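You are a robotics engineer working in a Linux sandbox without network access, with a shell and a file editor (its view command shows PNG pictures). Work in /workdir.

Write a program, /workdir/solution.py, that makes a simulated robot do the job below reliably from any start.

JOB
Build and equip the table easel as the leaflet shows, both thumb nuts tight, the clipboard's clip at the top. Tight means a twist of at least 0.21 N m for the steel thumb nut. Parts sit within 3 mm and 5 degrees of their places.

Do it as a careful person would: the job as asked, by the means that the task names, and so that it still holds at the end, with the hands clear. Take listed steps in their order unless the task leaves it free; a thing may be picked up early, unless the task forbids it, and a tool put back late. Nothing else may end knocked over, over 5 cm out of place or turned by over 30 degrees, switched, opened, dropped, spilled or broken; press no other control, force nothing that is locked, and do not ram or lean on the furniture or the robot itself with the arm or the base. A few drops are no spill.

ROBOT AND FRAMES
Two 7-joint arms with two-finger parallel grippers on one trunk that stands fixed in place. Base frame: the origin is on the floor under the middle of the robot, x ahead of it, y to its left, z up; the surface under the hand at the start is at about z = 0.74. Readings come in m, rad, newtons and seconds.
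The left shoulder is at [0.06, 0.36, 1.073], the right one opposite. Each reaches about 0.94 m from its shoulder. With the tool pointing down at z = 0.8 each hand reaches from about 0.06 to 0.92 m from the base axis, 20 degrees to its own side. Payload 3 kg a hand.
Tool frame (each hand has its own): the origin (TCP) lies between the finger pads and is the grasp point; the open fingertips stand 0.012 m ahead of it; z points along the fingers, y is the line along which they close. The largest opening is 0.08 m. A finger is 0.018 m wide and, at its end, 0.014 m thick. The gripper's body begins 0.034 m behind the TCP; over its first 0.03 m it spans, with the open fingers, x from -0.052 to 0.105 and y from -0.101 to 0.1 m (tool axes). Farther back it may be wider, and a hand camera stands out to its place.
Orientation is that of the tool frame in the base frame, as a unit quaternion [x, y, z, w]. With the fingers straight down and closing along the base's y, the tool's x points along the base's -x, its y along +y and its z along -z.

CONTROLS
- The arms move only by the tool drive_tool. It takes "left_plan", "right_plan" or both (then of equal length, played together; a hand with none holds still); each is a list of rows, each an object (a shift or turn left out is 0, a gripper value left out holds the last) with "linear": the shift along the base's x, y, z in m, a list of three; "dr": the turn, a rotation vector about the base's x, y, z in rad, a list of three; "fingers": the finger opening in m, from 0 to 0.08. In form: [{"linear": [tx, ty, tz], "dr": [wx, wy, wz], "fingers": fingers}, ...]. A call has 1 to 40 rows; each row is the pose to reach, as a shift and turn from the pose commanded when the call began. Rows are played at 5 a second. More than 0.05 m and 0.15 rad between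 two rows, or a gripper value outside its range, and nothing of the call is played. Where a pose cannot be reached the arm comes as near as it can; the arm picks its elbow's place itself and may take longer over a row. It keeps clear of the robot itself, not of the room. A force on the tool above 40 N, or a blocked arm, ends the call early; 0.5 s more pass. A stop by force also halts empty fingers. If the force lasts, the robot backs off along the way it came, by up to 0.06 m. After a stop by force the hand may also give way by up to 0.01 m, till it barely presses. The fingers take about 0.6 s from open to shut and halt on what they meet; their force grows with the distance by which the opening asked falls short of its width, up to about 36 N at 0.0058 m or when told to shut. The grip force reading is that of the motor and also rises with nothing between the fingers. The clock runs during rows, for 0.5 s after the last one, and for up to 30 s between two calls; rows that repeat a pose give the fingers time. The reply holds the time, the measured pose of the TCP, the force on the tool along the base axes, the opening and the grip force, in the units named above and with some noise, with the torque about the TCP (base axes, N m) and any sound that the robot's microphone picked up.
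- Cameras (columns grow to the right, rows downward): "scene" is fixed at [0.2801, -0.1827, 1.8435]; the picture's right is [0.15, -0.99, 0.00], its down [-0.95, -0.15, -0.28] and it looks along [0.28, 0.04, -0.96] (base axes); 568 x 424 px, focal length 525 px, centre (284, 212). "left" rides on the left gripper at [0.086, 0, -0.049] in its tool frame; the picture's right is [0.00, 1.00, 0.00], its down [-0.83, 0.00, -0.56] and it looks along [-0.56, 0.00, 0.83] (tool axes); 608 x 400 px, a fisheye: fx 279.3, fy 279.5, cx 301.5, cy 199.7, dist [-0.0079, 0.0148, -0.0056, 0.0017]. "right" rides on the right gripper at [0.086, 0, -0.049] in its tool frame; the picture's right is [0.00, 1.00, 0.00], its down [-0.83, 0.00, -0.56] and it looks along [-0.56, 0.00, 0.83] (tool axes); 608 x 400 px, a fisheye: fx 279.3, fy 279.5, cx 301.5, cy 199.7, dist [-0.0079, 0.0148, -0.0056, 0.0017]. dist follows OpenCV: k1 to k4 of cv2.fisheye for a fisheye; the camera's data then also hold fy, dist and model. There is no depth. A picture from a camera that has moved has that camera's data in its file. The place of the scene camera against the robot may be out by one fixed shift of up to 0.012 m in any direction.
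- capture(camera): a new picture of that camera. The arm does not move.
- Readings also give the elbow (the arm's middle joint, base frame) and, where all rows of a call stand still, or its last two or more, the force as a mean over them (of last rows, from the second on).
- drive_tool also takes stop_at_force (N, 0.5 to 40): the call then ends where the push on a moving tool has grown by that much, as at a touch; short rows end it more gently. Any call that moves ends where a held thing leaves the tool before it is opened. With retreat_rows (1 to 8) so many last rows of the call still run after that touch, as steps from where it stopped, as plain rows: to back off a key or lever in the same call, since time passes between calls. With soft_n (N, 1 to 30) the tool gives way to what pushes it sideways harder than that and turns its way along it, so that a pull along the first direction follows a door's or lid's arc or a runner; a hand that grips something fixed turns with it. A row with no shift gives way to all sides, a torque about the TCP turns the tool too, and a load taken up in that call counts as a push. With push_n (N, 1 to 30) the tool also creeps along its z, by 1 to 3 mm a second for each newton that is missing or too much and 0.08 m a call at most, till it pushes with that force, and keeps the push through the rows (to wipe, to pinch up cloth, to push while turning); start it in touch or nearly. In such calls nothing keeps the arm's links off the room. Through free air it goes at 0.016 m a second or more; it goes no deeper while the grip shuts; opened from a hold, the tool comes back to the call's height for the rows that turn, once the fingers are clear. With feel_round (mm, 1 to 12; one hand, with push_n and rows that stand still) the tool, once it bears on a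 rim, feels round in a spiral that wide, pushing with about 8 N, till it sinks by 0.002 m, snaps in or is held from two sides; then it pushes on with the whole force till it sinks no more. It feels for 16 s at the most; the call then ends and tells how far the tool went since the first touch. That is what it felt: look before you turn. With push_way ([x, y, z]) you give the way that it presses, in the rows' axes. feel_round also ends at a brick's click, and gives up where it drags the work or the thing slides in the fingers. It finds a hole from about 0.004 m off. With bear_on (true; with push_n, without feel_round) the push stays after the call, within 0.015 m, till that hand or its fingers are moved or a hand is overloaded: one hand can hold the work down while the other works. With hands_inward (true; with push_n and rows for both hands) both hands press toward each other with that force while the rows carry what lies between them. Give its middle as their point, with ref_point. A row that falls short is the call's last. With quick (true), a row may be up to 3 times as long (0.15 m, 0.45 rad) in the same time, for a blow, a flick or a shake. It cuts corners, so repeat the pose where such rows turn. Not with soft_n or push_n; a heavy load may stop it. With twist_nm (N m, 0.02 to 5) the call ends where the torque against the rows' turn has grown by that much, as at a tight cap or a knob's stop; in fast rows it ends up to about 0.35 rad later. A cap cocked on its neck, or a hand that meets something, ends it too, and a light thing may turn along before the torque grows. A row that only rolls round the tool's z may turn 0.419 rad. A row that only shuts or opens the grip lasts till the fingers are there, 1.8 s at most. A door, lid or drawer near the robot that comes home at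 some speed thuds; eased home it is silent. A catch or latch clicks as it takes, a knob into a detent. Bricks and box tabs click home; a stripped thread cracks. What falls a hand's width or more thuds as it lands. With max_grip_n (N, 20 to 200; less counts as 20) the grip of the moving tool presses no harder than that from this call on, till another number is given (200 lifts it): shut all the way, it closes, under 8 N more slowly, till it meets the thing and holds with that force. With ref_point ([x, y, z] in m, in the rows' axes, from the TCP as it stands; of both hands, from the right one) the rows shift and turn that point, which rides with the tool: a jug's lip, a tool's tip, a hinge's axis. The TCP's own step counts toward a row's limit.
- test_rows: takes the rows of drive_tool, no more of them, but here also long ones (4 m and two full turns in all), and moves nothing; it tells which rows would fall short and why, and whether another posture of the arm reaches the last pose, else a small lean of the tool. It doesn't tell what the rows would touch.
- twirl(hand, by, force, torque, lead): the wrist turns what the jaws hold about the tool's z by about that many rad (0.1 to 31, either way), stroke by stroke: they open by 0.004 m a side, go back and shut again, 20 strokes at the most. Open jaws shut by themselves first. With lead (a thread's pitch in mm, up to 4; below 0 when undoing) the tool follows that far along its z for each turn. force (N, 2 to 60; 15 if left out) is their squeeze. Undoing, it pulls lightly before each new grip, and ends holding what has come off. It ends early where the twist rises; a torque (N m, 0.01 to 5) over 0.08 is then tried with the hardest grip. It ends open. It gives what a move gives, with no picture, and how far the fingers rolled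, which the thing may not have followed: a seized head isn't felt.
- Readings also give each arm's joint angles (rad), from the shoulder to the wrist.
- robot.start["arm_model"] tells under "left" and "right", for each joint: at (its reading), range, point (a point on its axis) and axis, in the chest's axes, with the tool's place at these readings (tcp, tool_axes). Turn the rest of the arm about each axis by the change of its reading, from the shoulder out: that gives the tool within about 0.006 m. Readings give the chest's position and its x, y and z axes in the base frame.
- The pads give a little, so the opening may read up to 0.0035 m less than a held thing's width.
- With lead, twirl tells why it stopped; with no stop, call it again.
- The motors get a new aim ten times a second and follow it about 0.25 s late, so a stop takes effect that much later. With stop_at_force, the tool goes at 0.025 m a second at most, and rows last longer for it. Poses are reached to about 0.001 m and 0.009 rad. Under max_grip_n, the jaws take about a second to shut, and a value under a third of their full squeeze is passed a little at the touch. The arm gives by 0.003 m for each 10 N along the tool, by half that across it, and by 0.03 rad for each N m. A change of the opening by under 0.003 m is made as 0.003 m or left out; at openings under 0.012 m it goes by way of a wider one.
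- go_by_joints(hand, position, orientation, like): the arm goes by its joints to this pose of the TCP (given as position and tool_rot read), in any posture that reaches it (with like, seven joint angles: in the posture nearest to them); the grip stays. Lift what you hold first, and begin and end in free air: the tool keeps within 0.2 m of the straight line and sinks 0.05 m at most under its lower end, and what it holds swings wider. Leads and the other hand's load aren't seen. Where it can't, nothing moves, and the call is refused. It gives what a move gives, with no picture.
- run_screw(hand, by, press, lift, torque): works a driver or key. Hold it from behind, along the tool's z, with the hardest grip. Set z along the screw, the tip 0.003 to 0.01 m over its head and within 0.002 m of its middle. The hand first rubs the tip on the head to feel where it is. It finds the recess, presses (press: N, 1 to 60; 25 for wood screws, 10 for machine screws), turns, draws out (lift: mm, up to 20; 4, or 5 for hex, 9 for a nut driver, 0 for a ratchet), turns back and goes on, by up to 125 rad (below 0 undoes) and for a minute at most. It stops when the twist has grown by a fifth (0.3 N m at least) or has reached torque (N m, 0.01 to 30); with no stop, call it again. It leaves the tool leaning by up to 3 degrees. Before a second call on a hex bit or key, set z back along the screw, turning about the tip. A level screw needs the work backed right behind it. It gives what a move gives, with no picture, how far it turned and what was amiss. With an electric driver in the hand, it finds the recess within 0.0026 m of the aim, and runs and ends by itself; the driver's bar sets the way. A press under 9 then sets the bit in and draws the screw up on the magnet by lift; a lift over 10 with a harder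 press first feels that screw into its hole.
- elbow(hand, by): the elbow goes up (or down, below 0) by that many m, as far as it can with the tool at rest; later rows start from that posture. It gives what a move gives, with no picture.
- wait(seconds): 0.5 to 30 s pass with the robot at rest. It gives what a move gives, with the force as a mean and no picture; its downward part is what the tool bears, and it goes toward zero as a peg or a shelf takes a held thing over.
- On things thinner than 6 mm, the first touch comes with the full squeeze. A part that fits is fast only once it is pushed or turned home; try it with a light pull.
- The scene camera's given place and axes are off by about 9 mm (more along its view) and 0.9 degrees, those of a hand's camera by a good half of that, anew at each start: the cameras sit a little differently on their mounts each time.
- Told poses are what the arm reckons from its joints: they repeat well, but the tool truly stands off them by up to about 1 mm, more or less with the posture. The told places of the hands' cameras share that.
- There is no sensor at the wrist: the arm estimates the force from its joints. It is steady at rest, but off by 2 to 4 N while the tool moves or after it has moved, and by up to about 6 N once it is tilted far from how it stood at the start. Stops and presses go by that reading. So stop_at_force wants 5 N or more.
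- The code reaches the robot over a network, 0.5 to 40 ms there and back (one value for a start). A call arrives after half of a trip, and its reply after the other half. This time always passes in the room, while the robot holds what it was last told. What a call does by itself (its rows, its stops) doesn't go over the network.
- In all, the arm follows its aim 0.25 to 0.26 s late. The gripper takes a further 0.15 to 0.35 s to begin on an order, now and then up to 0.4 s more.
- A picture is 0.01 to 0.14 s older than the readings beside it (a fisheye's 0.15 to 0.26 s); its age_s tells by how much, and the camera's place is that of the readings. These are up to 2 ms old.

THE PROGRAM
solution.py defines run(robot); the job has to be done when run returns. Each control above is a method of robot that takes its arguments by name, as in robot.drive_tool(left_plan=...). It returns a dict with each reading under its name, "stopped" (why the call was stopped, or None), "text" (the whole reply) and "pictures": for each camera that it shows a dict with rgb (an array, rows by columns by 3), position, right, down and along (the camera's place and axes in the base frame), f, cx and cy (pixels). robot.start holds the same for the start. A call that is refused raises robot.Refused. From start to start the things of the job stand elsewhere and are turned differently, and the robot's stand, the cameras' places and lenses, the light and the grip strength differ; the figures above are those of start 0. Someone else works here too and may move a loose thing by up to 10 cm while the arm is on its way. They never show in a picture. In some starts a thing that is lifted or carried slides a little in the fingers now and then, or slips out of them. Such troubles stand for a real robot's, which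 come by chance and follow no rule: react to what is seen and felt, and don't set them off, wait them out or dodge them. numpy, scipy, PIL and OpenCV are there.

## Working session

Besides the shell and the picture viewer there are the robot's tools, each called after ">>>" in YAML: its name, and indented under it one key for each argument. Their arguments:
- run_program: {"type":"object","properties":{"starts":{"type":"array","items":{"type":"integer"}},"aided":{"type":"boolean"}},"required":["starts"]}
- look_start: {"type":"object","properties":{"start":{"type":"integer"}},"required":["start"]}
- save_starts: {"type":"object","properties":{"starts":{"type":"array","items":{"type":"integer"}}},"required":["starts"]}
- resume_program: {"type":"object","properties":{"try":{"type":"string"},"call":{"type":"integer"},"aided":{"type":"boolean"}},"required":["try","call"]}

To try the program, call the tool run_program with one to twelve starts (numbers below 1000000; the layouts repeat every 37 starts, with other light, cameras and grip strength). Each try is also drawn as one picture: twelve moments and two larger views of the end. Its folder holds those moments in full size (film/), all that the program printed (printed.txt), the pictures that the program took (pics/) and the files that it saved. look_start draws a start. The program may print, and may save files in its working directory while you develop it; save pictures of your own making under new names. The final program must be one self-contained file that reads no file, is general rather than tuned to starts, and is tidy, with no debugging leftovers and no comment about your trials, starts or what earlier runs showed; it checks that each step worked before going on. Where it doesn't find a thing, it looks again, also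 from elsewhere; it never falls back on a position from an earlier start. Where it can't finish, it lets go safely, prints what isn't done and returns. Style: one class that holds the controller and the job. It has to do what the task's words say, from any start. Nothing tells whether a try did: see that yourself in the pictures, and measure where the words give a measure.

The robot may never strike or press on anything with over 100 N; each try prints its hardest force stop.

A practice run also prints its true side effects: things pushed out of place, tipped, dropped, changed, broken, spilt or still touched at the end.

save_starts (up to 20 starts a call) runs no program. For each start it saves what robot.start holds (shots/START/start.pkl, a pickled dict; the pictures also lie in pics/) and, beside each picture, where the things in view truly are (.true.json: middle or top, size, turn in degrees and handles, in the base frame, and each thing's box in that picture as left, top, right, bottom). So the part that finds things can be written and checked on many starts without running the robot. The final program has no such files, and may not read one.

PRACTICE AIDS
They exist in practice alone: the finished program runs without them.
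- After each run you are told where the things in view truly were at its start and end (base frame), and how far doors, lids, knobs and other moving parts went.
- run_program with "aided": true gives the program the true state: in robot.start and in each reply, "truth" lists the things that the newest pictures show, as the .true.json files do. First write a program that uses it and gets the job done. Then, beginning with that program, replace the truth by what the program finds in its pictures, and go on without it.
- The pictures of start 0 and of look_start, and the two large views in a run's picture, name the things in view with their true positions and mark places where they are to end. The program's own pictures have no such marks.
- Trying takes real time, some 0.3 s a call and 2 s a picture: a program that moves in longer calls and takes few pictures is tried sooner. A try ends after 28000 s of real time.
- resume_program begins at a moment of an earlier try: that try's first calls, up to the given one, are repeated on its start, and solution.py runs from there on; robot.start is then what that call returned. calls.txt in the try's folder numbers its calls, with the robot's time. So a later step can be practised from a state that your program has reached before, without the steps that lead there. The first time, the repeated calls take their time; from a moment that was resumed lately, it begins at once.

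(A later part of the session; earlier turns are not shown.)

```bash
cd /workdir && cat src/d_arm.py src/e_control.py
```

```text
# ---------------------------------------------------------------- arms and hands

DOWN = pose(rotation=np.diag([-1.0, 1.0, -1.0]))
OPEN = 0.08
TIP = 12.3


def box_skin(xs, ys, zs, pitch):
    """Points on the faces of a box given in millimetres."""
    points = grid(*(np.linspace(a, b, int(np.ceil((b - a) / pitch)) + 1) for a, b in (xs, ys, zs)))
    return points[np.any((points == points.min(0)) | (points == points.max(0)), 1)] * MM


def fingertip_shape():
    """The outlines of the black pads of the open hand."""
    lines = [((8.7, 49.4, -4), (8.7, 49.25, 9), (0, -1, 0)), ((8.7, 42.5, 9.9), (8.7, 48.5, 9.9), (0, 0, -1)),
             ((7, 48.2, -5.5), (-7, 48.2, -5.5), (0, -1, 0)), ((-8.7, 40.5, -5.2), (-8.7, 47.5, -5.4), (0, 0, 1)),
             ((-8.7, 39.9, -5), (-8.7, 39.9, 0.5), (0, 1, 0))]
    edges = np.vstack([line(a, b, 1.2, dark) for a, b, dark in lines])
    return shape([], [edges, edges * [*np.tile([1, -1, 1], 3), -1]])


FINGERTIPS = fingertip_shape()
PALM = hull(np.vstack([grid((-20, 20), (-101, 101), [-34]), grid((-28, 28), (-103, 103), (-48, -100))]) * MM)
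BODY_SKIN = np.vstack([box_skin((-20, 20), (-101, 101), (-48, -34), 7), box_skin((-31, 31), (-103, 103), (-100, -48), 9),
                       box_skin((-52, -28), (-17, 17), (-75, -40), 8), box_skin((30, 105), (-20, 20), (-78, -34), 8),
                       *(ring_points(52, z, 24) for z in range(-200, -99, 14))])
FINGER_SKIN = np.vstack([box_skin((-9, 9), (0, 14), (-6, 9), 3.6), box_skin((-10, 10), (8, 20), (-15, -8), 5),
                         box_skin((-10.5, 10.5), (12, 26.5), (-34, -17), 5.5)])
TIP_SKIN = grid(np.linspace(-8.7, 8.7, 5), np.linspace(0, 13, 5), [TIP]) * MM
BALL = unit(grid(*[steps(2, 1)] * 3)[np.abs(grid(*[steps(2, 1)] * 3)).max(1) == 2])


def both_fingers(points, opening):
    points = points + (0, opening / 2, 0)
    return np.vstack([points, points * (1, -1, 1)])


def finger_solids(opening):
    tip = grid((-9, 9), (0, 14), (-6.5, TIP))
    shank = np.vstack([grid((-9, 9), (6, 14), [-5]), grid((-10.5, 10.5), (12, 26.5), (-24, -35))])
    return [hull(half) for corners in (tip, shank) for half in np.split(both_fingers(corners * MM, opening), 2)]


def posture(arm, T):
    """How an arm with its elbow up stands for a tool pose, or for an array of them."""
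    def across(v, axis):
        return unit(v - axis * np.sum(v * axis, -1, keepdims=True))

    upper, lower = 0.3266, 0.3928
    axis = T[..., :3, 2]
    flange = T[..., :3, 3] - 0.207 * axis - arm.shoulder
    outward = across(flange * (1, 1, 0), axis)
    for _ in range(5):
        wrist = flange - 0.088 * outward
        stretch = norm(wrist, axis=-1, keepdims=True)
        dip = 0.212 + np.arccos(np.clip((stretch ** 2 + lower ** 2 - upper ** 2) / (2 * stretch * lower), -1, 1))
        forearm = unit(wrist) * np.cos(dip) - across(UP, unit(wrist)) * np.sin(dip)
        outward = unit(outward + 2 * across(forearm, axis))
    roll = arm.side * np.arctan2(np.sum(np.cross(outward, T[..., :3, 0]) * axis, -1), -np.sum(outward * T[..., :3, 0], -1))
    swivel = np.sum(unit(np.cross(UP, wrist)) * np.cross(outward, axis), -1)
    return Record(wrist=wrist + arm.shoulder, forearm=forearm, stretch=stretch[..., 0], roll=wrap(roll + 0.785),
                  bend=np.arccos(np.sum(forearm * axis, -1)), swivel=np.arccos(np.clip(swivel, -1, 1)))


def strain(arm, T):
    """How near a tool pose takes the arm to its limits: nil well inside them, infinite beyond."""
    p = posture(arm, T)
    shares = np.array([(p.stretch - 0.66) / 0.05, (0.55 - p.bend) / 0.3, (np.abs(p.roll) - 2.0) / 0.6,
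                       (p.swivel - 0.9) / 0.7, (0.36 - p.stretch) / 0.08])
    return np.where(shares.max(0) > 1, np.inf, np.sum(np.maximum(shares, 0) ** 2, 0))


def arm_skin(arm, T):
    """Points on the hand's body, the wrist and the forearm's end."""
    p = posture(arm, T)
    return np.vstack([apply(T, BODY_SKIN)] + [p.wrist - back * p.forearm + 0.075 * BALL for back in (0, 0.07, 0.14)])


def leeway(arm, T, opening, solids):
    """What the hand has to spare from the solids, beyond the least that it needs; below zero it would touch."""
    if clearance(apply(T, both_fingers(TIP_SKIN, opening)), solids, MM) < 0.2 * MM:
        return -1.0
    fingers = clearance(apply(T, both_fingers(FINGER_SKIN, opening)), solids, 12 * MM) - 1.2 * MM
    return fingers if fingers < 0 else min(fingers, clearance(arm_skin(arm, T), solids, 14 * MM) - 3 * MM)


def tool_pose(position, axis, heading):
    """The tool pointing along an axis; with the heading nil its camera is on the robot's side."""
    return pose(position) @ align(-UP, axis) @ turn(z=heading) @ DOWN


def heading_of(arm, T):
    """A pose's heading, counted so that the wrist turns between any two headings without meeting its stop."""
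    heading = yaw_of(align(T[:3, 2], -UP) @ T @ DOWN)
    return heading + 2 * np.pi * np.round((radial(arm, T[:3, 3]) + arm.side * (posture(arm, T).roll - 0.785) - heading) / (2 * np.pi))


def radial(arm, point):
    return np.arctan2(point[1] - arm.shoulder[1], point[0] - arm.shoulder[0])


def blend(arm, A, B, share, turn_share):
    """The pose a share of the way from A to B, turned by another share."""
    a, b = heading_of(arm, A), heading_of(arm, B)
    return tool_pose((A + share * (B - A))[:3, 3], unit((A + turn_share * (B - A))[:3, 2]), a + turn_share * (b - a))


def between(arm, A, B, stride, swing=0.13):
    """Poses that lead from A to B, the latter included."""
    angle = abs(heading_of(arm, B) - heading_of(arm, A)) + angle_between(A[:3, 2], B[:3, 2])
    count = np.ceil(max(norm(B[:3, 3] - A[:3, 3]) / stride, angle / swing, 1))
    return [blend(arm, A, B, t, t) for t in np.arange(1, count + 1) / count]


def thinned(poses, stride, swing=0.14):
    """Leaves out the first pose and those that lie on the straight line between their neighbours."""
    kept, skipped = poses[:1], []
    for T, following in zip(poses[1:], poses[2:]):
        chord = (following - kept[-1])[:3, 3]
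        skipped.append((T - kept[-1])[:3, 3])
        if (norm(chord) > stride or norm(untwist(following @ inv(kept[-1]))[3:]) > swing
                or norm(np.cross(skipped, unit(chord)), axis=1).max() > 1.5 * MM):
            kept, skipped = kept + [T], []
    return kept[1:] + poses[-1:]
# ---------------------------------------------------------------- the robot and its job

class EaselJob:
    """Drives the robot, keeps track of the parts and builds the easel.

    A step that fails raises RuntimeError with the reason.
    """

    def __init__(self, robot):
        self.robot = robot
        start = robot.start
        self.arms = []
        for name, side in (("left", 1), ("right", -1)):
            shoulder = start["chest position"] + np.array(start["arm_model"][name]["point"][0]) @ start["chest axes"]
            self.arms.append(Record(name=name, side=side, shoulder=shoulder, load=None, parked=False))
        self.note(start)
        for arm in self.arms:
            arm.mount = inv(arm.tool) @ make_view(start["pictures"][arm.name]).T
        self.stand = self.plate = None
        self.things = []

    # ------------------------------------------------------------ moving

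    def note(self, reply):
        for arm in self.arms:
            rotation = Rotation.from_quat(reply[arm.name + "_tool_rot"]).as_matrix()
            arm.tool = pose(reply[arm.name + "_position"], rotation)
            arm.opening = reply[arm.name + "_gripper_width"]
            arm.force = np.array(reply[arm.name + "_wrist_force"])
            arm.moment = np.array(reply[arm.name + "_moment"])
            if arm.load:
                arm.load.T = arm.tool @ arm.load.in_hand
        return reply

    def drive(self, arm, poses, fingers=None, **options):
        """Plays the poses as rows.  Gives the reason if the arm was stopped."""
        origin, arm.parked = arm.tool, False
        while poses:
            rows = []
            for T in poses[:40]:
                rotation = untwist(T @ inv(origin))[3:]
                if norm(rotation) > 2.9:
                    break
                rows.append({"linear": (T - origin)[:3, 3].tolist(), "dr": rotation.tolist()})
            if fingers is not None:
                rows[0]["fingers"] = float(np.clip(fingers, 0, OPEN))
            reply = self.note(self.robot.drive_tool(**{arm.name + "_plan": rows}, **options))
            origin, poses, fingers = poses[len(rows) - 1], poses[len(rows):], None
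            if reply["stopped"]:
                return reply["stopped"]
            if any("out of reach" in key for key in reply):
                return "out of reach"
        return None

    def go(self, arm, *goals, stride=0.04, rest=2, **options):
        """Goes through the goals in straight lines and comes to rest."""
        poses, start = [], arm.tool
        for goal in goals:
            poses += between(arm, start, goal, stride) + [goal]
            start = goal
        return self.drive(arm, poses + [start] * (rest - 1), **options)

    def set_fingers(self, arm, opening, **options):
        self.drive(arm, [arm.tool] * 3, opening, **options)

    def solids(self, *without):
        """All that stands in the way, but for the things named and those in the hands."""
        skip = {id(thing) for thing in (*without, *(arm.load for arm in self.arms))}
        placed = [s for thing in self.things if id(thing) not in skip for s in moved(thing.T, SHAPES[thing.kind].solids)]
        return moved(self.stand, STAND.solids + [TABLE_TOP]) + moved(self.plate, PLATE.solids) + placed

    def gap(self, arm, T, opening, solids):
        """What the hand and its load have to spare at a pose."""
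        room = leeway(arm, T, opening, solids)
        return min(room, distance(SHAPES[arm.load.kind], T @ arm.load.in_hand, solids)) if arm.load else room

    def skim(self, arm, way, level, opening, solids):
        """The way between its two ends, raised to the level and over all that lies beneath; None if that isn't free or in reach."""
        ends = [(T, self.gap(arm, T, opening, solids) - 0.5 * MM) for T in (way[0], way[-1])]

        def apart(T, end):
            return norm((T - end)[:3, 3]) + 0.1 * norm(untwist(T @ inv(end))[3:])

        def free(T, margin):
            return self.gap(arm, T, opening, solids) >= min(margin, *(room + 0.1 * apart(T, end) for end, room in ends))

        flat, heights = [shift(z=-T[2, 3]) @ T for T in way], []
        for T in flat:
            low, high = level, level if free(shift(z=level) @ T, 8 * MM) else level + 0.192
            while high - low > 4 * MM:
                middle = (low + high) / 2
                low, high = (low, middle) if free(shift(z=middle) @ T, 8 * MM) else (middle, high)
            heights.append(high)
        heights[0], heights[-1] = max(heights[0], way[0][2, 3]), max(heights[-1], way[-1][2, 3])
        steps_apart = np.abs(np.subtract.outer(*[np.arange(len(way))] * 2))
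        heights = np.max(np.array(heights) - 0.018 * np.maximum(steps_apart - 1, 0), 1)
        corners = [way[0]] + [shift(z=z) @ T for z, T in zip(heights, flat)] + [way[-1]]
        dense = [T for A, B in zip(corners, corners[1:]) if apart(A, B) > 1e-6 for T in between(arm, A, B, 0.012, 0.065)]
        inner = [T for T in dense if min(apart(T, end) for end, _ in ends) > 0.02]
        if all(np.isfinite(strain(arm, T)) and free(T, 2 * MM) for T in inner):
            return dense or [way[-1]]
        return None

    def route(self, arm, goal, opening):
        """A free way to the goal: for an empty hand well above the table, for a load as low as can be."""
        solids, start = self.solids(), arm.tool
        lower, higher = sorted((start[2, 3], goal[2, 3]))
        span = norm((goal - start)[:2, 3])
        levels = [lower] if arm.load else [max(higher, min(self.stand[2, 3] + 0.1, higher + 0.2 * span)), lower]
        for back in (0, 0.04, 0.1, 0.2):
            for level in levels:
                found = []
                for share in (0.5, 0.9, 0.1) if arm.load else (0.5,):
                    middle = blend(arm, start, goal, 0.5, share)
                    middle[:2, 3] += back * unit((arm.shoulder - middle[:3, 3])[:2])
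                    way = [start] + between(arm, start, middle, 0.012, 0.065) + between(arm, middle, goal, 0.012, 0.065)
                    found.append(self.skim(arm, way, level, opening, solids))
                if any(found):
                    return min(filter(None, found), key=lambda poses: sum(T[2, 3] - lower + 0.01 for T in poses))
        raise RuntimeError(f"the {arm.name} hand has no free way")

    def travel(self, arm, goal, fingers=None):
        """Takes a hand to a pose round all that is known, once the other hand is out of its way."""
        for other in self.arms:
            if other is not arm and not other.parked:
                self.park(other)
        self.follow(arm, goal, fingers)

    def follow(self, arm, goal, fingers=None):
        poses = self.route(arm, goal, arm.opening if fingers is None else max(fingers, arm.opening))
        stopped = self.drive(arm, thinned([arm.tool] + poses, 0.025 if arm.load else 0.045) + [goal] * 3, fingers)
        if stopped:
            raise RuntimeError(f"the {arm.name} hand didn't arrive: {stopped}")

    def park(self, arm):
        self.follow(arm, tool_pose((0.44, 0.52 * arm.side, 1.0), -UP, 0))
        arm.parked = True

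    # ------------------------------------------------------------ looking

    def look(self, arm):
        view = make_view(self.robot.capture(camera=arm.name)["pictures"][arm.name])
        view.tool, view.T = arm.tool, arm.tool @ arm.mount
        view.blinds = moved(arm.tool, finger_solids(arm.opening) + [PALM])
        return view

    def viewpoint(self, arms, target, distance, steep=0.7, unlike=()):
        """An arm and a pose from which its camera sees the target, from above rather, and not along the ways given."""
        solids, options = self.solids(), []
        for arm in arms:
            ray = arm.mount[:3, 2] + 0.15 * arm.mount[:3, 1]
            turns = np.array([turn(z=heading) @ turn(y=lean) @ DOWN for heading, lean in grid(np.arange(0, 360, 30), steps(36, 12)) * DEG])
            ways = turns[:, :3, :3] @ unit(ray)
            turns[:, :3, 3] = target - distance * ways - turns[:, :3, :3] @ arm.mount[:3, 3]
            cost = 2 * strain(arm, turns) + steep * np.arccos(-ways[:, 2].clip(-1, 1)) + np.arccos(-turns[:, 2, 2].clip(-1, 1))
            cost += 0.05 * norm(turns - arm.tool, axis=(1, 2)) + 0.3 * arm.parked
            cost += sum(4 * np.maximum(0.7 - norm(ways - way, axis=1), 0) for way in unlike)
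            options += [(c, arm, T) for c, T in zip(cost, turns) if np.isfinite(c)]
        for _, arm, T in sorted(options, key=lambda option: option[0]):
            blocked = hidden((T @ arm.mount)[:3, 3], target[None], [s for s in solids if clearance(target[None], [s]) > 3 * MM], 0)
            if not blocked[0] and self.gap(arm, T, OPEN, solids) > 8 * MM:
                return arm, T
        return None

    def look_at(self, target, distance, arms=None, **wishes):
        """A new view of the target; it comes from farther away if need be."""
        for extra in (0, 0.05, 0.12, 0.2):
            found = self.viewpoint(arms or self.arms, np.asarray(target), distance + extra, **wishes)
            if found:
                arm, T = found
                self.travel(arm, T, None if arm.load else OPEN)
                return self.look(arm)
        raise RuntimeError("a place is out of the cameras' reach")

    def find_kit(self):
        """Finds the plate from above, then the cameras' true places on the hands."""
        kit = joined((np.eye(4), PLATE), *((T, SHAPES[kind]) for kind, T in RACKED))
        racked = kit.solids[len(PLATE.solids):]
        for x, y in ((0.46, 0.2), (0.54, 0.3), (0.42, 0.14)):
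            views = []
            for arm in self.arms:
                self.go(arm, tool_pose((x, y * arm.side, 1.06), -UP, -0.25 * arm.side), rest=3, fingers=OPEN)
            for arm in self.arms:
                views.append(self.look(arm))
                self.find_fingertips(arm, views[-1])
            guess = plate_guess(views, 0.765)
            poses = search(views, kit, [guess @ turn(z=a) for a in steps(12, 1.5) * DEG], grid(*[steps(0.06, 0.005)] * 2, [0]), width=2)
            found = best_fit(views, kit, poses, (15, 15, 10, 0.3, 0.3, 2), reaches=(6, 4, 3, 2))
            if found.support > 0.45:
                break
        else:
            raise RuntimeError("the kit wasn't found")
        self.stand = self.plate = levelled(found.T)
        self.things = [Record(kind=kind, T=self.stand @ T, seat=None, joint=None) for kind, T in RACKED + [("leaflet", place(140, -70))]]
        results, seen = [], []
        for arm, view in zip(self.arms, views):
            target = apply(self.plate, (-0.02, 0.04 * arm.side - 0.04, 0))
            shown = [view]
            for _ in range(2):
                shown.append(self.look_at(target, 0.24, [arm], unlike=[v.T[:3, 2] for v in shown[1:]]))
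            results.append(calibrate(shown, self.plate, moved(self.plate, racked)))
            if results[-1].support < 0.6:
                raise RuntimeError(f"the {arm.name} camera couldn't be calibrated")
            arm.mount = results[-1].mount
            seen += shown
        change = levelled((results[0].T + results[1].T) / 2) @ inv(self.stand)
        self.stand = self.plate = change @ self.stand
        for thing in self.things:
            thing.T = change @ thing.T
        poses = [self.stand @ place(170, -70, 0, yaw) for yaw in steps(9, 1.5)]
        poses = search(seen, LEAFLET, poses, grid(steps(0.06, 0.004), steps(0.18, 0.004), [0]), self.solids(self.things[-1]), width=2)
        found = best_fit(seen, LEAFLET, poses, (10, 10, 0.5, 0.1, 0.3, 2), self.solids(self.things[-1]), (6, 4, 3, 2))
        if found.support > 0.5:
            self.things[-1].T = found.T

    def find_fingertips(self, arm, view):
        """Shifts the camera on its mount so that the fingertips are where it sees them."""
        bare = Record(**{**vars(view), "blinds": []})
        poses = search([bare], FINGERTIPS, [arm.tool], grid(*[steps(0.021, 0.0015)] * 3), width=2)
        found = best_fit([bare], FINGERTIPS, poses, (3, 3, 3, 0.01, 0.01, 0.5))
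        if found.support > 0.6:
            arm.mount = inv(found.T) @ view.T
            view.T = arm.tool @ arm.mount
```

```bash
cd /workdir && cat src/f_handle.py devfoot.py x1.py sv.py
```

```text
    # ------------------------------------------------------------ planning

    def jaws_for(self, arm, T, width, solids):
        """The widest useful opening with which the hand can come in to a grip, or None."""
        for spare in (16 * MM, 10 * MM, 6 * MM, 4 * MM):
            if all(leeway(arm, T @ shift(z=-back), width + spare, solids) >= 0 for back in (0, 0.012, 0.03)):
                return width + spare
        return None

    def plan(self, thing, goals, arms=None):
        """The easiest way for one hand to take a thing and set it down at one of the goals, or None."""
        table, solids, options = GRIPS[thing.kind], self.solids(thing), []
        holds = np.array([grip.T for grip in table])
        poses = np.array([thing.T] + [goal @ S for goal in goals for S in alike(thing.kind)])
        tools = poses[:, None] @ holds
        slant = np.arccos(-tools[..., 2, 2].clip(-1, 1))
        for arm in arms or self.arms:
            effort = strain(arm, tools) + strain(arm, shift(z=0.04) @ tools) + 0.5 * slant ** 2
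            total = effort[0] + effort[1:] + [grip.cost for grip in table] + 0.1 * arm.parked
            options += [(total[i, g], arm, i + 1, g) for i, g in np.argwhere(np.isfinite(total))]
        known = {}

        def jaws(arm, i, g):
            key = arm.name, tools[i, g].round(5).tobytes()
            if key not in known:
                around = solids + moved(poses[i], SHAPES[thing.kind].solids)
                known[key] = self.jaws_for(arm, tools[i, g], table[g].width, around)
            return known[key]

        for cost, arm, i, g in sorted(options, key=lambda option: option[0]):
            if jaws(arm, 0, g) and jaws(arm, i, g):
                return Record(cost=cost, arm=arm, grip=table[g], goal=poses[i], jaws=jaws(arm, 0, g), release=jaws(arm, i, g))
        return None

    # ------------------------------------------------------------ measuring

    def in_view(self, *without):
        """All that can hide something from a camera."""
        held = [arm.load for arm in self.arms if arm.load and not any(arm.load is thing for thing in without)]
        return self.solids(*without) + [s for thing in held for s in moved(thing.T, SHAPES[thing.kind].solids)]

    def seated(self):
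        return [thing for thing in self.things if thing.seat is not None]

    def set_plate(self, T):
        self.plate = T
        for thing in self.seated():
            thing.T = T @ thing.seat

    def measure_easel(self, view, spread=2.0):
        """Corrects the pose of the plate with all that is on it."""
        parts = self.seated()
        easel = joined((np.eye(4), PLATE), *((thing.seat, SHAPES[thing.kind]) for thing in parts))
        others = [s for s in self.in_view(*parts) if norm(s.middle - apply(self.plate, PLATE.solids[0].middle)) > 1e-6]
        others = [s for s in others if min(norm(s.middle - apply(self.plate, own.middle)) for own in PLATE.solids) > 1e-6]
        found = fit([view], easel, self.plate, (spread, spread, 1, 0.2, 0.2, spread / 3), others, (3 * spread, 4, 2.5, 1.5))
        self.trace("easel", view, easel, found, self.plate, others)
        if found.support > 0.5:
            self.set_plate(found.T)
        return found.support > 0.5

    def measure_load(self, arm, view):
        """Corrects the pose of a held part, which can slide and turn between the pads only."""
        thing = arm.load
        model = joined((thing.in_hand, SHAPES[thing.kind]))
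        found = fit([view], model, arm.tool, (2, 0.5, 1, 0.5, 3, 0.5), self.in_view(thing), (6, 4, 2.5, 1.5))
        self.trace("load", view, model, found, arm.tool, self.in_view(thing))
        if found.support > 0.5:
            thing.T = found.T @ thing.in_hand
            thing.in_hand = inv(arm.tool) @ thing.T
        return found.support > 0.5

    def measure_thing(self, thing, view, spread=(3, 3, 0.7, 0.7, 0.7, 2), reaches=(6, 4, 2.5, 1.5)):
        found = fit([view], SHAPES[thing.kind], thing.T, spread, self.in_view(thing), reaches)
        self.trace(thing.kind, view, SHAPES[thing.kind], found, thing.T, self.in_view(thing))
        if found.support > 0.55:
            thing.T = found.T
        return found.support > 0.55

    def trace(self, *items):
        pass

    # ------------------------------------------------------------ handling

    def creep(self, arm, goal, force=6, stride=1.5 * MM):
        """Goes slowly to a pose.  Tells whether something stopped the hand."""
        return bool(self.go(arm, goal, stride=stride, rest=2, stop_at_force=force))

    def pick(self, thing, plan):
        arm, grip = plan.arm, plan.grip
        self.travel(arm, thing.T @ grip.T @ shift(z=-0.035), plan.jaws)
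        if not self.measure_thing(thing, self.look(arm)):
            raise RuntimeError(f"the {thing.kind} isn't where it was")
        goal = thing.T @ grip.T
        self.go(arm, goal @ shift(z=-0.028), rest=1)
        if self.creep(arm, goal, 8, 5 * MM):
            raise RuntimeError(f"the hand met something at the {thing.kind}")
        self.set_fingers(arm, 0, max_grip_n=grip.force)
        if abs(arm.opening - grip.width) > 4 * MM:
            raise RuntimeError(f"the {thing.kind} wasn't caught")
        thing.in_hand = inv(arm.tool) @ thing.T
        thing.in_hand[1, 3] = inv(grip.T)[1, 3]
        arm.load, thing.seat, thing.joint = thing, None, None
        self.go(arm, shift(z=0.018) @ arm.tool, stride=6 * MM, rest=3)
        self.measure_load(arm, self.look(arm))

    def aim(self, arm, goal):
        """The tool's pose that puts its load at a goal."""
        return goal @ inv(arm.load.in_hand)

    def seat_of(self, joint, like=None):
        """Where a joint's part belongs, given where its hosts are; of the equal poses the one most like that given."""
        seat = self.plate @ joint.seat
        hosts = [thing for thing in self.things if thing.joint and thing.joint.name in joint.hosts]
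        if hosts:
            offsets, pins = [], []
            for host in hosts:
                nominal = min((self.plate @ host.joint.seat @ S for S in alike(host.kind)), key=lambda T: norm(T - host.T))
                pins.append((0, host.joint.seat[1, 3], 0))
                offsets.append(apply(inv(seat) @ host.T @ inv(nominal) @ seat, pins[-1]) - pins[-1])
            yaw = (offsets[-1][0] - offsets[0][0]) / (pins[0][1] - pins[-1][1]) if len(hosts) > 1 else 0
            seat = seat @ pose(np.mean(offsets, 0)) @ turn(z=yaw)
        return seat if like is None else min((seat @ S for S in alike(joint.kind)), key=lambda T: norm(T - like))

    def release(self, arm, opening):
        self.set_fingers(arm, opening)
        arm.load = None
        self.go(arm, arm.tool @ shift(z=-0.035), stride=0.012, rest=3)

    def measure_joint(self, joint, arm):
        """Measures the held part and its seat in one picture.  Gives the seat."""
        view = self.look(arm)
        if not self.measure_easel(view):
            raise RuntimeError("the easel isn't where it was")
        for host in self.seated():
            if host.joint.name in joint.hosts and self.measure_thing(host, view, (0.6, 0.6, 0.3, 0.5, 0.2, 0.3), (4, 2.5, 1.5)):
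                host.seat = inv(self.plate) @ host.T
        if not self.measure_load(arm, view):
            raise RuntimeError(f"the {joint.kind} isn't seen in the hand")
        return self.seat_of(joint, arm.load.T)

    def insert(self, joint, plan):
        """Lowers the held part into its seat; where it catches on the rim it is felt in."""
        arm, thing, above = plan.arm, plan.arm.load, shift(z=joint.entry + 4 * MM)
        self.travel(arm, self.aim(arm, plan.goal @ above @ shift(z=3 * MM)))
        for _ in range(4):
            for _ in range(3):
                seat = self.measure_joint(joint, arm)
                error = untwist(inv(seat @ above) @ thing.T)
                self.trace("error", error)
                if norm(error[:2]) < 0.6 * MM and norm(error[3:]) < 0.7 * DEG and abs(error[2]) < 4 * MM:
                    break
                self.go(arm, self.aim(arm, seat @ above), stride=5 * MM, rest=3)
            for force in (6, 9):
                stopped = self.creep(arm, self.aim(arm, seat @ shift(z=-1.5 * MM)), force)
                self.trace("after", untwist(inv(seat) @ thing.T), stopped, arm.force)
                if (inv(seat) @ thing.T)[2, 3] < 2 * MM:
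                    break
            else:
                self.drive(arm, [arm.tool] * 2, push_n=8, push_way=(-seat[:3, 2]).tolist(), feel_round=3)
                self.trace("felt", untwist(inv(seat) @ thing.T), self.robot.last["text"][-300:], arm.force)
            seat = self.measure_joint(joint, arm)
            error = untwist(inv(seat) @ thing.T)
            self.trace("seated", error)
            if error[2] < 2 * MM and norm(error[:2]) < 2.5 * MM and norm(error[3:]) < 3 * DEG:
                return seat
            self.go(arm, self.aim(arm, seat @ above @ shift(z=2 * MM) @ shift(*error[:2])), stride=4 * MM, rest=3)
        raise RuntimeError(f"the {joint.name} didn't go into its seat")

    # ------------------------------------------------------------ the nuts

    def stroke(self, arm, axis, solids):
        """The best run of tool poses, in the frame of a nut on an axis, through which a hand can turn it clockwise."""
        best = None
        for lean in (0, 5, -5, 10, -10):
            tools = np.array([place(yaw=-a) @ shift(z=NUT_GRIP) @ turn(y=lean * DEG) @ DOWN for a in np.arange(0, 720, 7.5)])
            effort = strain(arm, axis @ tools)
            able = [np.isfinite(e) and leeway(arm, axis @ T, 36 * MM, solids) >= -MM for e, T in zip(effort[:48], tools)] * 2
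            for first in range(48):
                count = (able[first:first + 26] + [False]).index(False)
                if count >= 8:
                    cost = 30 / count + effort[first:first + count].mean() + (lean / 7) ** 2
                    if not best or cost < best.cost:
                        best = Record(cost=cost, arm=arm, tools=tools[first:first + count])
        return best

    def tighten(self, nut):
        """Runs a nut down its stud stroke by stroke, till the twist has risen twice, and gives it a last firm turn."""
        def axis(height):
            return self.plate @ shift(*nut.joint.seat[:2, 3], height)

        plans = [self.stroke(arm, axis(NUT_SEAT), self.solids(nut)) for arm in self.arms]
        plan = min(filter(None, plans), key=lambda plan: plan.cost)
        arm, height, firm = plan.arm, nut.seat[2, 3], 0
        self.trace("stroke", arm.name, len(plan.tools), mm(plan.tools[0] @ DOWN))
        self.travel(arm, axis(height + 0.02) @ plan.tools[0], 36 * MM)
        self.measure_easel(self.look(arm))
        self.go(arm, axis(height) @ plan.tools[0], stride=5 * MM)
        for count in range(80):
            self.set_fingers(arm, 0, max_grip_n=200)
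            if arm.opening < 22 * MM:
                raise RuntimeError(f"the {nut.joint.name} is off its stud")
            tools = plan.tools[1:8] if firm == 2 else plan.tools[1:]
            start = heading_of(arm, arm.tool)
            stopped = self.drive(arm, [axis(max(NUT_SEAT, height - 0.5 * MM) - 0.02 * i * PITCH) @ T for i, T in enumerate(tools)],
                                 twist_nm=0.45 if firm == 2 else 0.3)
            turned, moment = start - heading_of(arm, arm.tool), arm.moment[2]
            self.drive(arm, [arm.tool] * 2, 36 * MM)
            if firm == 2:
                break
            nut.seat = shift(z=max(NUT_SEAT, height - PITCH * turned / (2 * np.pi))) @ shift(*nut.joint.seat[:2, 3])
            self.go(arm, axis(nut.seat[2, 3]) @ plan.tools[0], rest=3)
            view = self.look(arm)
            self.measure_easel(view)
            self.measure_thing(nut, view, (0.2, 0.2, 0.5, 0.1, 0.1, 0), (3, 2, 1.5))
            height = np.clip((inv(self.plate) @ nut.T)[2, 3], NUT_SEAT, nut.joint.seat[2, 3])
            firm += bool(stopped) and height < NUT_SEAT + 1.5 * MM
            self.trace("turned", round(turned, 2), round(height / MM, 1), moment, bool(stopped), [(x["centre"], x["yaw"]) for x in self.robot.truth if "nut" in x["name"] and x["centre"][2] > 0.79])
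        else:
            raise RuntimeError(f"the {nut.joint.name} didn't get tight")
        self.go(arm, shift(z=0.03) @ arm.tool, stride=0.01, rest=3)

# ================================================================ DEV
import pickle, time, os, traceback, base64
np.set_printoptions(precision=2, suppress=True, linewidth=200)
STATE=None
class Recorder:
    def __init__(s, robot, n=0):
        s._r=robot; s.start=robot.start; s.Refused=robot.Refused; s.n=n; s.f=open('log.pkl','wb'); pickle.dump(('start',{},robot.start),s.f); s.last=robot.start; s.truth=robot.start.get('truth')
    def __getattr__(s, name):
        def call(**kw):
            s.n+=1
            r=getattr(s._r,name)(**kw); pickle.dump((name,kw,r),s.f); s.f.flush()
            if 'left_position' in r: s.last=r
            if r.get('pictures') and r.get('truth'): s.truth=r['truth']
            if (r.get('stopped') and not kw.get('stop_at_force')) or any('out of reach' in k for k in r): print(f'   [{s.n}] {name} stopped:',(r.get('stopped') or 'REACH')[:110])
            snd=[(k,v) for k,v in r.items() if 'sound' in k or 'heard' in k]
            if snd: print(f'   [{s.n}] SOUND',snd)
            return r
        return call
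def mm(T): return np.r_[T[:3,3]*1000, untwist(T)[3:]/DEG].round(2)
def six(v): return np.r_[v[:3]*1000,v[3:]/DEG].round(2)
def draw(view,items,scale=2,gain=1.2):
    im=cv2.resize(np.clip(view.image[...,::-1]*gain,0,255).astype(np.uint8),None,fx=scale,fy=scale,interpolation=cv2.INTER_CUBIC)
    for edges,col in items:
        for u in project(view,edges[:,:3]):
            cv2.circle(im,tuple(int(round(((x+0.5)*scale-0.5)*16)) for x in u),12,col,-1,cv2.LINE_AA,4)
    return np.ascontiguousarray(im[::-1,::-1])
DEVNAMES={'washer':'washer','nut':'nut','peg':'peg','tape':'tape','yellow':'yellow cup','blue':'blue cup'}
class Dev(EaselJob):
    def __init__(s,robot):
        if STATE:
            n,d=pickle.loads(base64.b64decode(STATE)); s.__dict__.update(d); s.robot=Recorder(robot,n)
        else: super().__init__(Recorder(robot))
    def save(s,tag):
        pickle.dump((s.robot.n,{k:v for k,v in s.__dict__.items() if k not in('robot',)}),open(f'state_{s.robot.n}.pkl','wb')); print(f'== [{s.robot.n}] t={s.robot.last.get("time_s",0):.0f} cpu={time.process_time():.0f}',tag)
    def look(s,arm):
        v=super().look(arm); v.n=s.robot.n; v.items=[]
        pickle.dump(Record(**{**vars(v),'image':None}),open(f'view_{v.n}.pkl','wb'))
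        return v
    def trace(s,tag,*a):
        if a and isinstance(a[0],Record):
            view,model,found,prior,others=a
            print(f'   [{view.n}] {tag:9s} sup {found.support:.2f} n {found.count:.0f} d',mm(inv(prior)@found.T),'doubt',six(found.doubt)[:3])
            view.items.append((visible_edges(view,model,found.T,others),[(0,0,255),(0,255,0),(255,255,0),(255,0,255)][len(view.items)%4]))
            pickle.dump(Record(**{**vars(view),'image':None}),open(f'view_{view.n}.pkl','wb'))
        else: print(f'   [{s.robot.n}]',tag,*[six(x) if isinstance(x,np.ndarray) and x.shape==(6,) else x for x in a])
    def from_truth(s):
        for t in s.robot.start['truth']:
            for k,kind in DEVNAMES.items():
                if k in t['name']:
                    c=np.array(t['centre']); l=apply(inv(s.stand),c)
                    R=turn(y=-t['tilt']*DEG) if l[0]<-0.205 or t['tilt']>80 else turn(x=-t['tilt']*DEG)
                    s.things.append(Record(kind=kind,T=pose(c)@R@pose(-middle_of(kind)),seat=None, joint=None))
def run(robot):
    j=Dev(robot)
    if not STATE:
        j.find_kit(); j.from_truth(); print('K',mm(j.plate),'leaflet',mm(inv(j.plate)@[t for t in j.things if t.kind=='leaflet'][0].T)); j.done=0; j.save('kit')
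    while j.done<len(JOINTS):
        J=JOINTS[j.done]
        ps=[(j.plan(t,[j.seat_of(J)]),t) for t in j.things if t.kind==J.kind and t.seat is None]
        p,t=min([x for x in ps if x[0]],key=lambda x:x[0].cost); arm=p.arm
        print(J.name,p.arm.name,mm(p.grip.T@inv(DOWN)))
        try:
            j.pick(t,p); print('   opening',p.arm.opening,'in hand vs grip',mm(p.grip.T@t.in_hand))
            seat=j.insert(J,p)
        except RuntimeError as e:
            print('TROUBLE',e)
            if 'left the tool' not in str(e) or t.kind not in ROUND: raise
            arm.load=None; j.set_fingers(arm,0.05); j.go(arm,shift(z=0.05)@arm.tool); j.look(arm)
            x=min([x for x in j.robot.truth if t.kind.split()[0] in x['name']],key=lambda x:norm(x['centre']-t.T[:3,3])); print(x); t.T=pose(x['centre'])@pose(-middle_of(t.kind)); continue
        j.release(p.arm,p.release); t.joint=J; t.seat=inv(j.plate)@seat
        v=j.look(p.arm); j.measure_easel(v); j.measure_thing(t,v,(1,1,1,1,1,1)); print('   seat err',mm(inv(j.seat_of(J,t.T))@t.T))
        if J.kind=='nut': j.tighten(t)
        j.done+=1; j.save(J.name)
# usage: sv.py run_folder n1 n2 ... [s=scale] [c=cols] [z] (z = centre crop)
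from dev import *
import sys
f=glob.glob(f'runs/{sys.argv[1]}*')[0]; opts=dict(a.split('=') for a in sys.argv[2:] if '=' in a); ns=[int(a) for a in sys.argv[2:] if a.isdigit()]
caps=[r for n,kw,r in readlog(f) if n=='capture']; allv=sorted(int(x.split('_')[-1][:-4]) for x in glob.glob(f+'/view_*.pkl')); ims=[]
for n in ns:
    v=pickle.load(open(f'{f}/view_{n}.pkl','rb')); v.image=make_view(list(caps[allv.index(n)]['pictures'].values())[0]).image
    s=float(opts.get('s',1.25)); im=draw(v,[] if 'raw' in sys.argv else v.items,scale=s,gain=1.1)
    if 'z' in opts: z=int(opts['z']); cy=int(opts.get('y',200)); im=im[int(max(0,cy-z*0.75)*s):int((cy+z*0.75)*s),int((306-z)*s):int((306+z)*s)].copy()
    cv2.putText(im,str(n),(5,22),0,0.8,(0,255,255),2); ims.append(im)
tile(ims,int(opts.get('c',2)))
```

```bash
cd /workdir && ls runs shots | head -80; cat dev.py fake.py t6.py t5.py; cat x_survey.py t3.py t4.py
```

```text
runs:
003_start0
004_start0
005_start1
006_start1
007_start0
008_start0
009_start1
010_start11
010_start13
010_start15
010_start16
010_start17
010_start21
010_start25
010_start3
010_start31
010_start9
011_start26
012_start26
013_start26
014_start26
015_start26
016_start26
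017_start26
018_start26
019_start4
020_start4

shots:
0
1
10
11
12
13
14
15
16
17
18
19
2
20
21
22
23
24
25
26
27
28
29
3
30
31
32
33
34
35
36
4
5
6
7
8
9
import pickle, glob, os
for _f in ['a_geom','b_parts','c_vision','c_vision2','d_arm']:
    if os.path.exists(f'/workdir/src/{_f}.py'): exec(compile(open(f'/workdir/src/{_f}.py').read(),_f,'exec'))
def draw(view,items,scale=2,flip=True,crop=None,gain=1.2):
    im=cv2.resize(np.clip(view.image[...,::-1]*gain,0,255).astype(np.uint8),None,fx=scale,fy=scale,interpolation=cv2.INTER_CUBIC)
    for edges,col in items:
        for u in project(view,edges[:,:3]):
            cv2.circle(im,tuple(int(round(((x+0.5)*scale-0.5)*16)) for x in u),12,col,-1,cv2.LINE_AA,4)
    if crop is not None:
        u=project(view,crop[0]); r=crop[1]; im=cv2.getRectSubPix(im,(int(2*r*scale),int(2*r*scale)),(float(u[0]*scale),float(u[1]*scale)))
    return np.ascontiguousarray(im[::-1,::-1]) if flip else im
def tile(ims,cols,out='/workdir/v/m1.png'):
    ims=list(ims); H=max(i.shape[0] for i in ims); W=max(i.shape[1] for i in ims)
    ims=[cv2.copyMakeBorder(i,0,H-i.shape[0],0,W-i.shape[1],0) for i in ims]
    while len(ims)%cols: ims.append(ims[0]*0)
    cv2.imwrite(out,np.vstack([np.hstack(ims[i:i+cols]) for i in range(0,len(ims),cols)]))
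def readlog(folder):
    out=[]
    with open(f'{folder}/log.pkl','rb') as f:
        while True:
            try: out.append(pickle.load(f))
            except EOFError: return out
def survey(folder):
    stand,views=pickle.load(open(f'{folder}/views.pkl','rb'))
    caps=[r for n,kw,r in readlog(folder) if n=='capture'][-len(views):]
    for v,r in zip(views,caps): v.image=make_view(list(r['pictures'].values())[0]).image; v.hand=list(r['pictures'])[0]
    return stand,views
np.set_printoptions(precision=2,suppress=True,linewidth=200)
def mm(T): return np.r_[T[:3,3]*1000, untwist(T)[3:]/DEG].round(2)
import glob,time,pickle
exec(compile('\n\n'.join(open(f).read().rstrip()+'\n' for f in sorted(glob.glob('/workdir/src/*.py'))),'all','exec'))
from tab import truth
np.set_printoptions(precision=2,suppress=True,linewidth=200)
def mm(T): return np.r_[T[:3,3]*1000, untwist(T)[3:]/DEG].round(1)
NAMES={'washer':'washer','nut':'nut','peg':'peg','tape':'tape','yellow':'yellow cup','blue':'blue cup'}
def fake(i):
    st=pickle.load(open(f'/workdir/shots/{i}/start.pkl','rb'))
    j=EaselJob(Record(start=st)); T=truth(i); le=[t for t in T if 'ledge' in t['name']][0]
    j.stand=j.plate=pose(np.array(le['centre'])-[.105,.277,.008])
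    j.things=[Record(kind=k,T=j.stand@A,seat=None, joint=None) for k,A in RACKED+[('leaflet',place(165,-70))]]
    for t in T:
        for k,kind in NAMES.items():
            if k in t['name']:
                c=np.array(t['centre']); l=apply(inv(j.stand),c)
                R=turn(y=-t['tilt']*DEG) if l[0]<-0.205 or t['tilt']>80 else turn(x=-t['tilt']*DEG)
                j.things.append(Record(kind=kind,T=pose(c)@R@pose(-middle_of(kind)),seat=None, joint=None))
    return j
from fake import *
import sys
for i in map(int,sys.argv[1:]):
    j=fake(i); print(i,mm(j.plate)[:2])
    for J in JOINTS:
        t0=time.time()
        ps=[(j.plan(t,[j.plate@J.seat]),t) for t in j.things if t.kind==J.kind and t.seat is None]
        ok=[x for x in ps if x[0]]
        p,t=min(ok,key=lambda x:x[0].cost) if ok else ps[0]
        print(f'  {J.name:14s}',(p.arm.name,round(p.cost,2),mm(p.grip.T@inv(DOWN)),p.jaws,p.release,'head',round(heading_of(p.arm,p.goal@p.grip.T)/DEG)) if p else None,f'{time.time()-t0:.1f}s')
        t.seat=J.seat; t.T=j.plate@J.seat
from t3 import *
for i in range(37):
    T=truth(i); le=[t for t in T if 'ledge' in t['name']][0]; K=np.array(le['centre'])*1000-[105,277,8]
    print(i,K[:2].round().astype(int),' '.join(f"{k[:3]}({(c*1000-K)[0]:.0f},{(c*1000-K)[1]:.0f},{(c*1000-K)[2]:.0f}{'' if tilt<3 else ' T%d'%tilt})" for k,c,tilt in sorted(loose(i),key=lambda x:x[0])))
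def run(robot):
    R=Recorder(robot); j=EaselJob(R); m0=[a.mount for a in j.arms]
    t=time.process_time()
    j.find_kit()
    le=[t for t in robot.start['truth'] if 'ledge' in t['name']]
    print('K',mm(j.plate), 'truth', le and np.array(le[0]['centre'])*1000-[105,277,8], [mm(inv(m)@a.mount) for m,a in zip(m0,j.arms)], time.process_time()-t)
    views=[]
    for k,(x,y) in enumerate([(-120,-200),(-160,0),(-150,200),(-140,400),(20,277),(120,420),(30,-230),(-150,-350)]):
        arm=j.arms[0 if y>=100 else 1]
        views.append(j.look_at(apply(j.stand,(x*MM,y*MM,-.016)),0.26,[arm]))

    for v in views: v.image=None
    pickle.dump((j.stand,views),open('views.pkl','wb'))
    print(time.process_time()-t)
from dev import *
from tab import truth
import time
NAMES={'washer':'washer','nut':'nut','peg':'peg','tape':'tape','yellow':'yellow cup','blue':'blue cup'}
def loose(i):
    out=[]
    for t in truth(i):
        for k,kind in NAMES.items():
            if k in t['name']: out.append((kind,np.array(t['centre']),t['tilt']))
    return out
FOLDERS=['009_start1']+[f'010_start{i}' for i in (3,9,11,13,15,16,17,21,25,31)]
if __name__=='__main__':
  pts={}
  for f in FOLDERS:
    i=int(f.split('start')[1]); st,vs=survey('runs/'+f)
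    S=moved(st,STAND.solids+[TABLE_TOP]+PLATE.solids); names=['mat','block','rail','rail']+['holder']*4+['table','leaflet','plate','post','stud','stud']
    for k,T in RACKED: S+=moved(st@T,SHAPES[k].solids); names+=[k]*len(SHAPES[k].solids)
    for k,c,tilt in loose(i):
        h={'washer':5,'nut':16,'peg':28,'tape':19}.get(k,46)
        S+=moved(pose(c-[0,0,h/2000]),SHAPES[k].solids[:1]); names.append(k+('T' if tilt>10 else ''))
    for v in vs[:6]:
        px=grid(np.arange(0,400,2),np.arange(0,608,2))[:,::-1]; t=time.time()
        d,ix=first_hit(v.T[:3,3],rays(v,px),S+v.blinds+moved(v.tool,[PALM])); t=time.time()-t
        ok=in_frame(v,px)&(d<0.42)&(ix>=0)&(ix<len(S))
        col=np.log(sample(v.image,px)+8); ch=np.c_[col[:,0]-col[:,1],col[:,2]-col[:,1],col[:,1]]
        nm=np.array(names+['']*9)[ix]; ref=np.median(ch[ok&(nm=='mat')],0)
        for n in set(nm[ok]):
            if (ok&(nm==n)).sum()>12: pts.setdefault(n,[]).append(np.median(ch[ok&(nm==n)],0)-ref)
        pts.setdefault('abs mat',[]).append(ref)
  print(t)
  for n,p in sorted(pts.items()): print(f'{n:12s}',len(p),np.percentile(p,5,0),np.median(p,0),np.percentile(p,95,0))
from t3 import *
import sys
for f in FOLDERS:
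    i=int(f.split('start')[1]); st,vs=survey('runs/'+f); t0=time.time()
    S=moved(st,STAND.solids+[TABLE_TOP]+PLATE.solids)
    for k,T in RACKED: S+=moved(st@T,SHAPES[k].solids)
    for v in vs: v.blinds=moved(v.tool,finger_solids(OPEN)+[PALM])
    P=[p for v in vs[:6] for p in strange_patches(v,S,ROUND)]
    tr=loose(i); print(f,len(P),time.time()-t0)
    seen=[]
    for p in sorted(P,key=lambda p:p.odds):
        if any(k==p.kind and norm(s-p.spot)<0.008 for k,s in seen): continue
        seen.append((p.kind,p.spot))
        use=sorted([v for v in vs[:6] if in_frame(v,project(v,p.spot),12) and not hidden(v.T[:3,3],p.spot[None],v.blinds,0)[0] and norm(v.T[:3,3]-p.spot)<0.42],key=lambda v:norm(v.T[:3,3]-p.spot))[:3]
        if not use: continue
        t=time.time(); r=identify(p.kind,p.spot,use,S); c=apply(r.T,middle_of(p.kind))
        k,cc,tilt=min(tr,key=lambda x:norm(x[1]-c)); good=k==p.kind and norm(cc-c)<0.012
        print('  ','OK ' if good else '-- ',f'{p.kind:10s} odds {p.odds:.2f} sup {r.support:.2f} n {r.count:.0f} views {len(use)} tilt {np.degrees(angle_between(r.T[:3,2],UP)):.0f}',(k,tilt,(c-cc)*1000) if norm(cc-c)<0.02 else apply(inv(st),c)*1000,f'{time.time()-t:.1f}s')
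```

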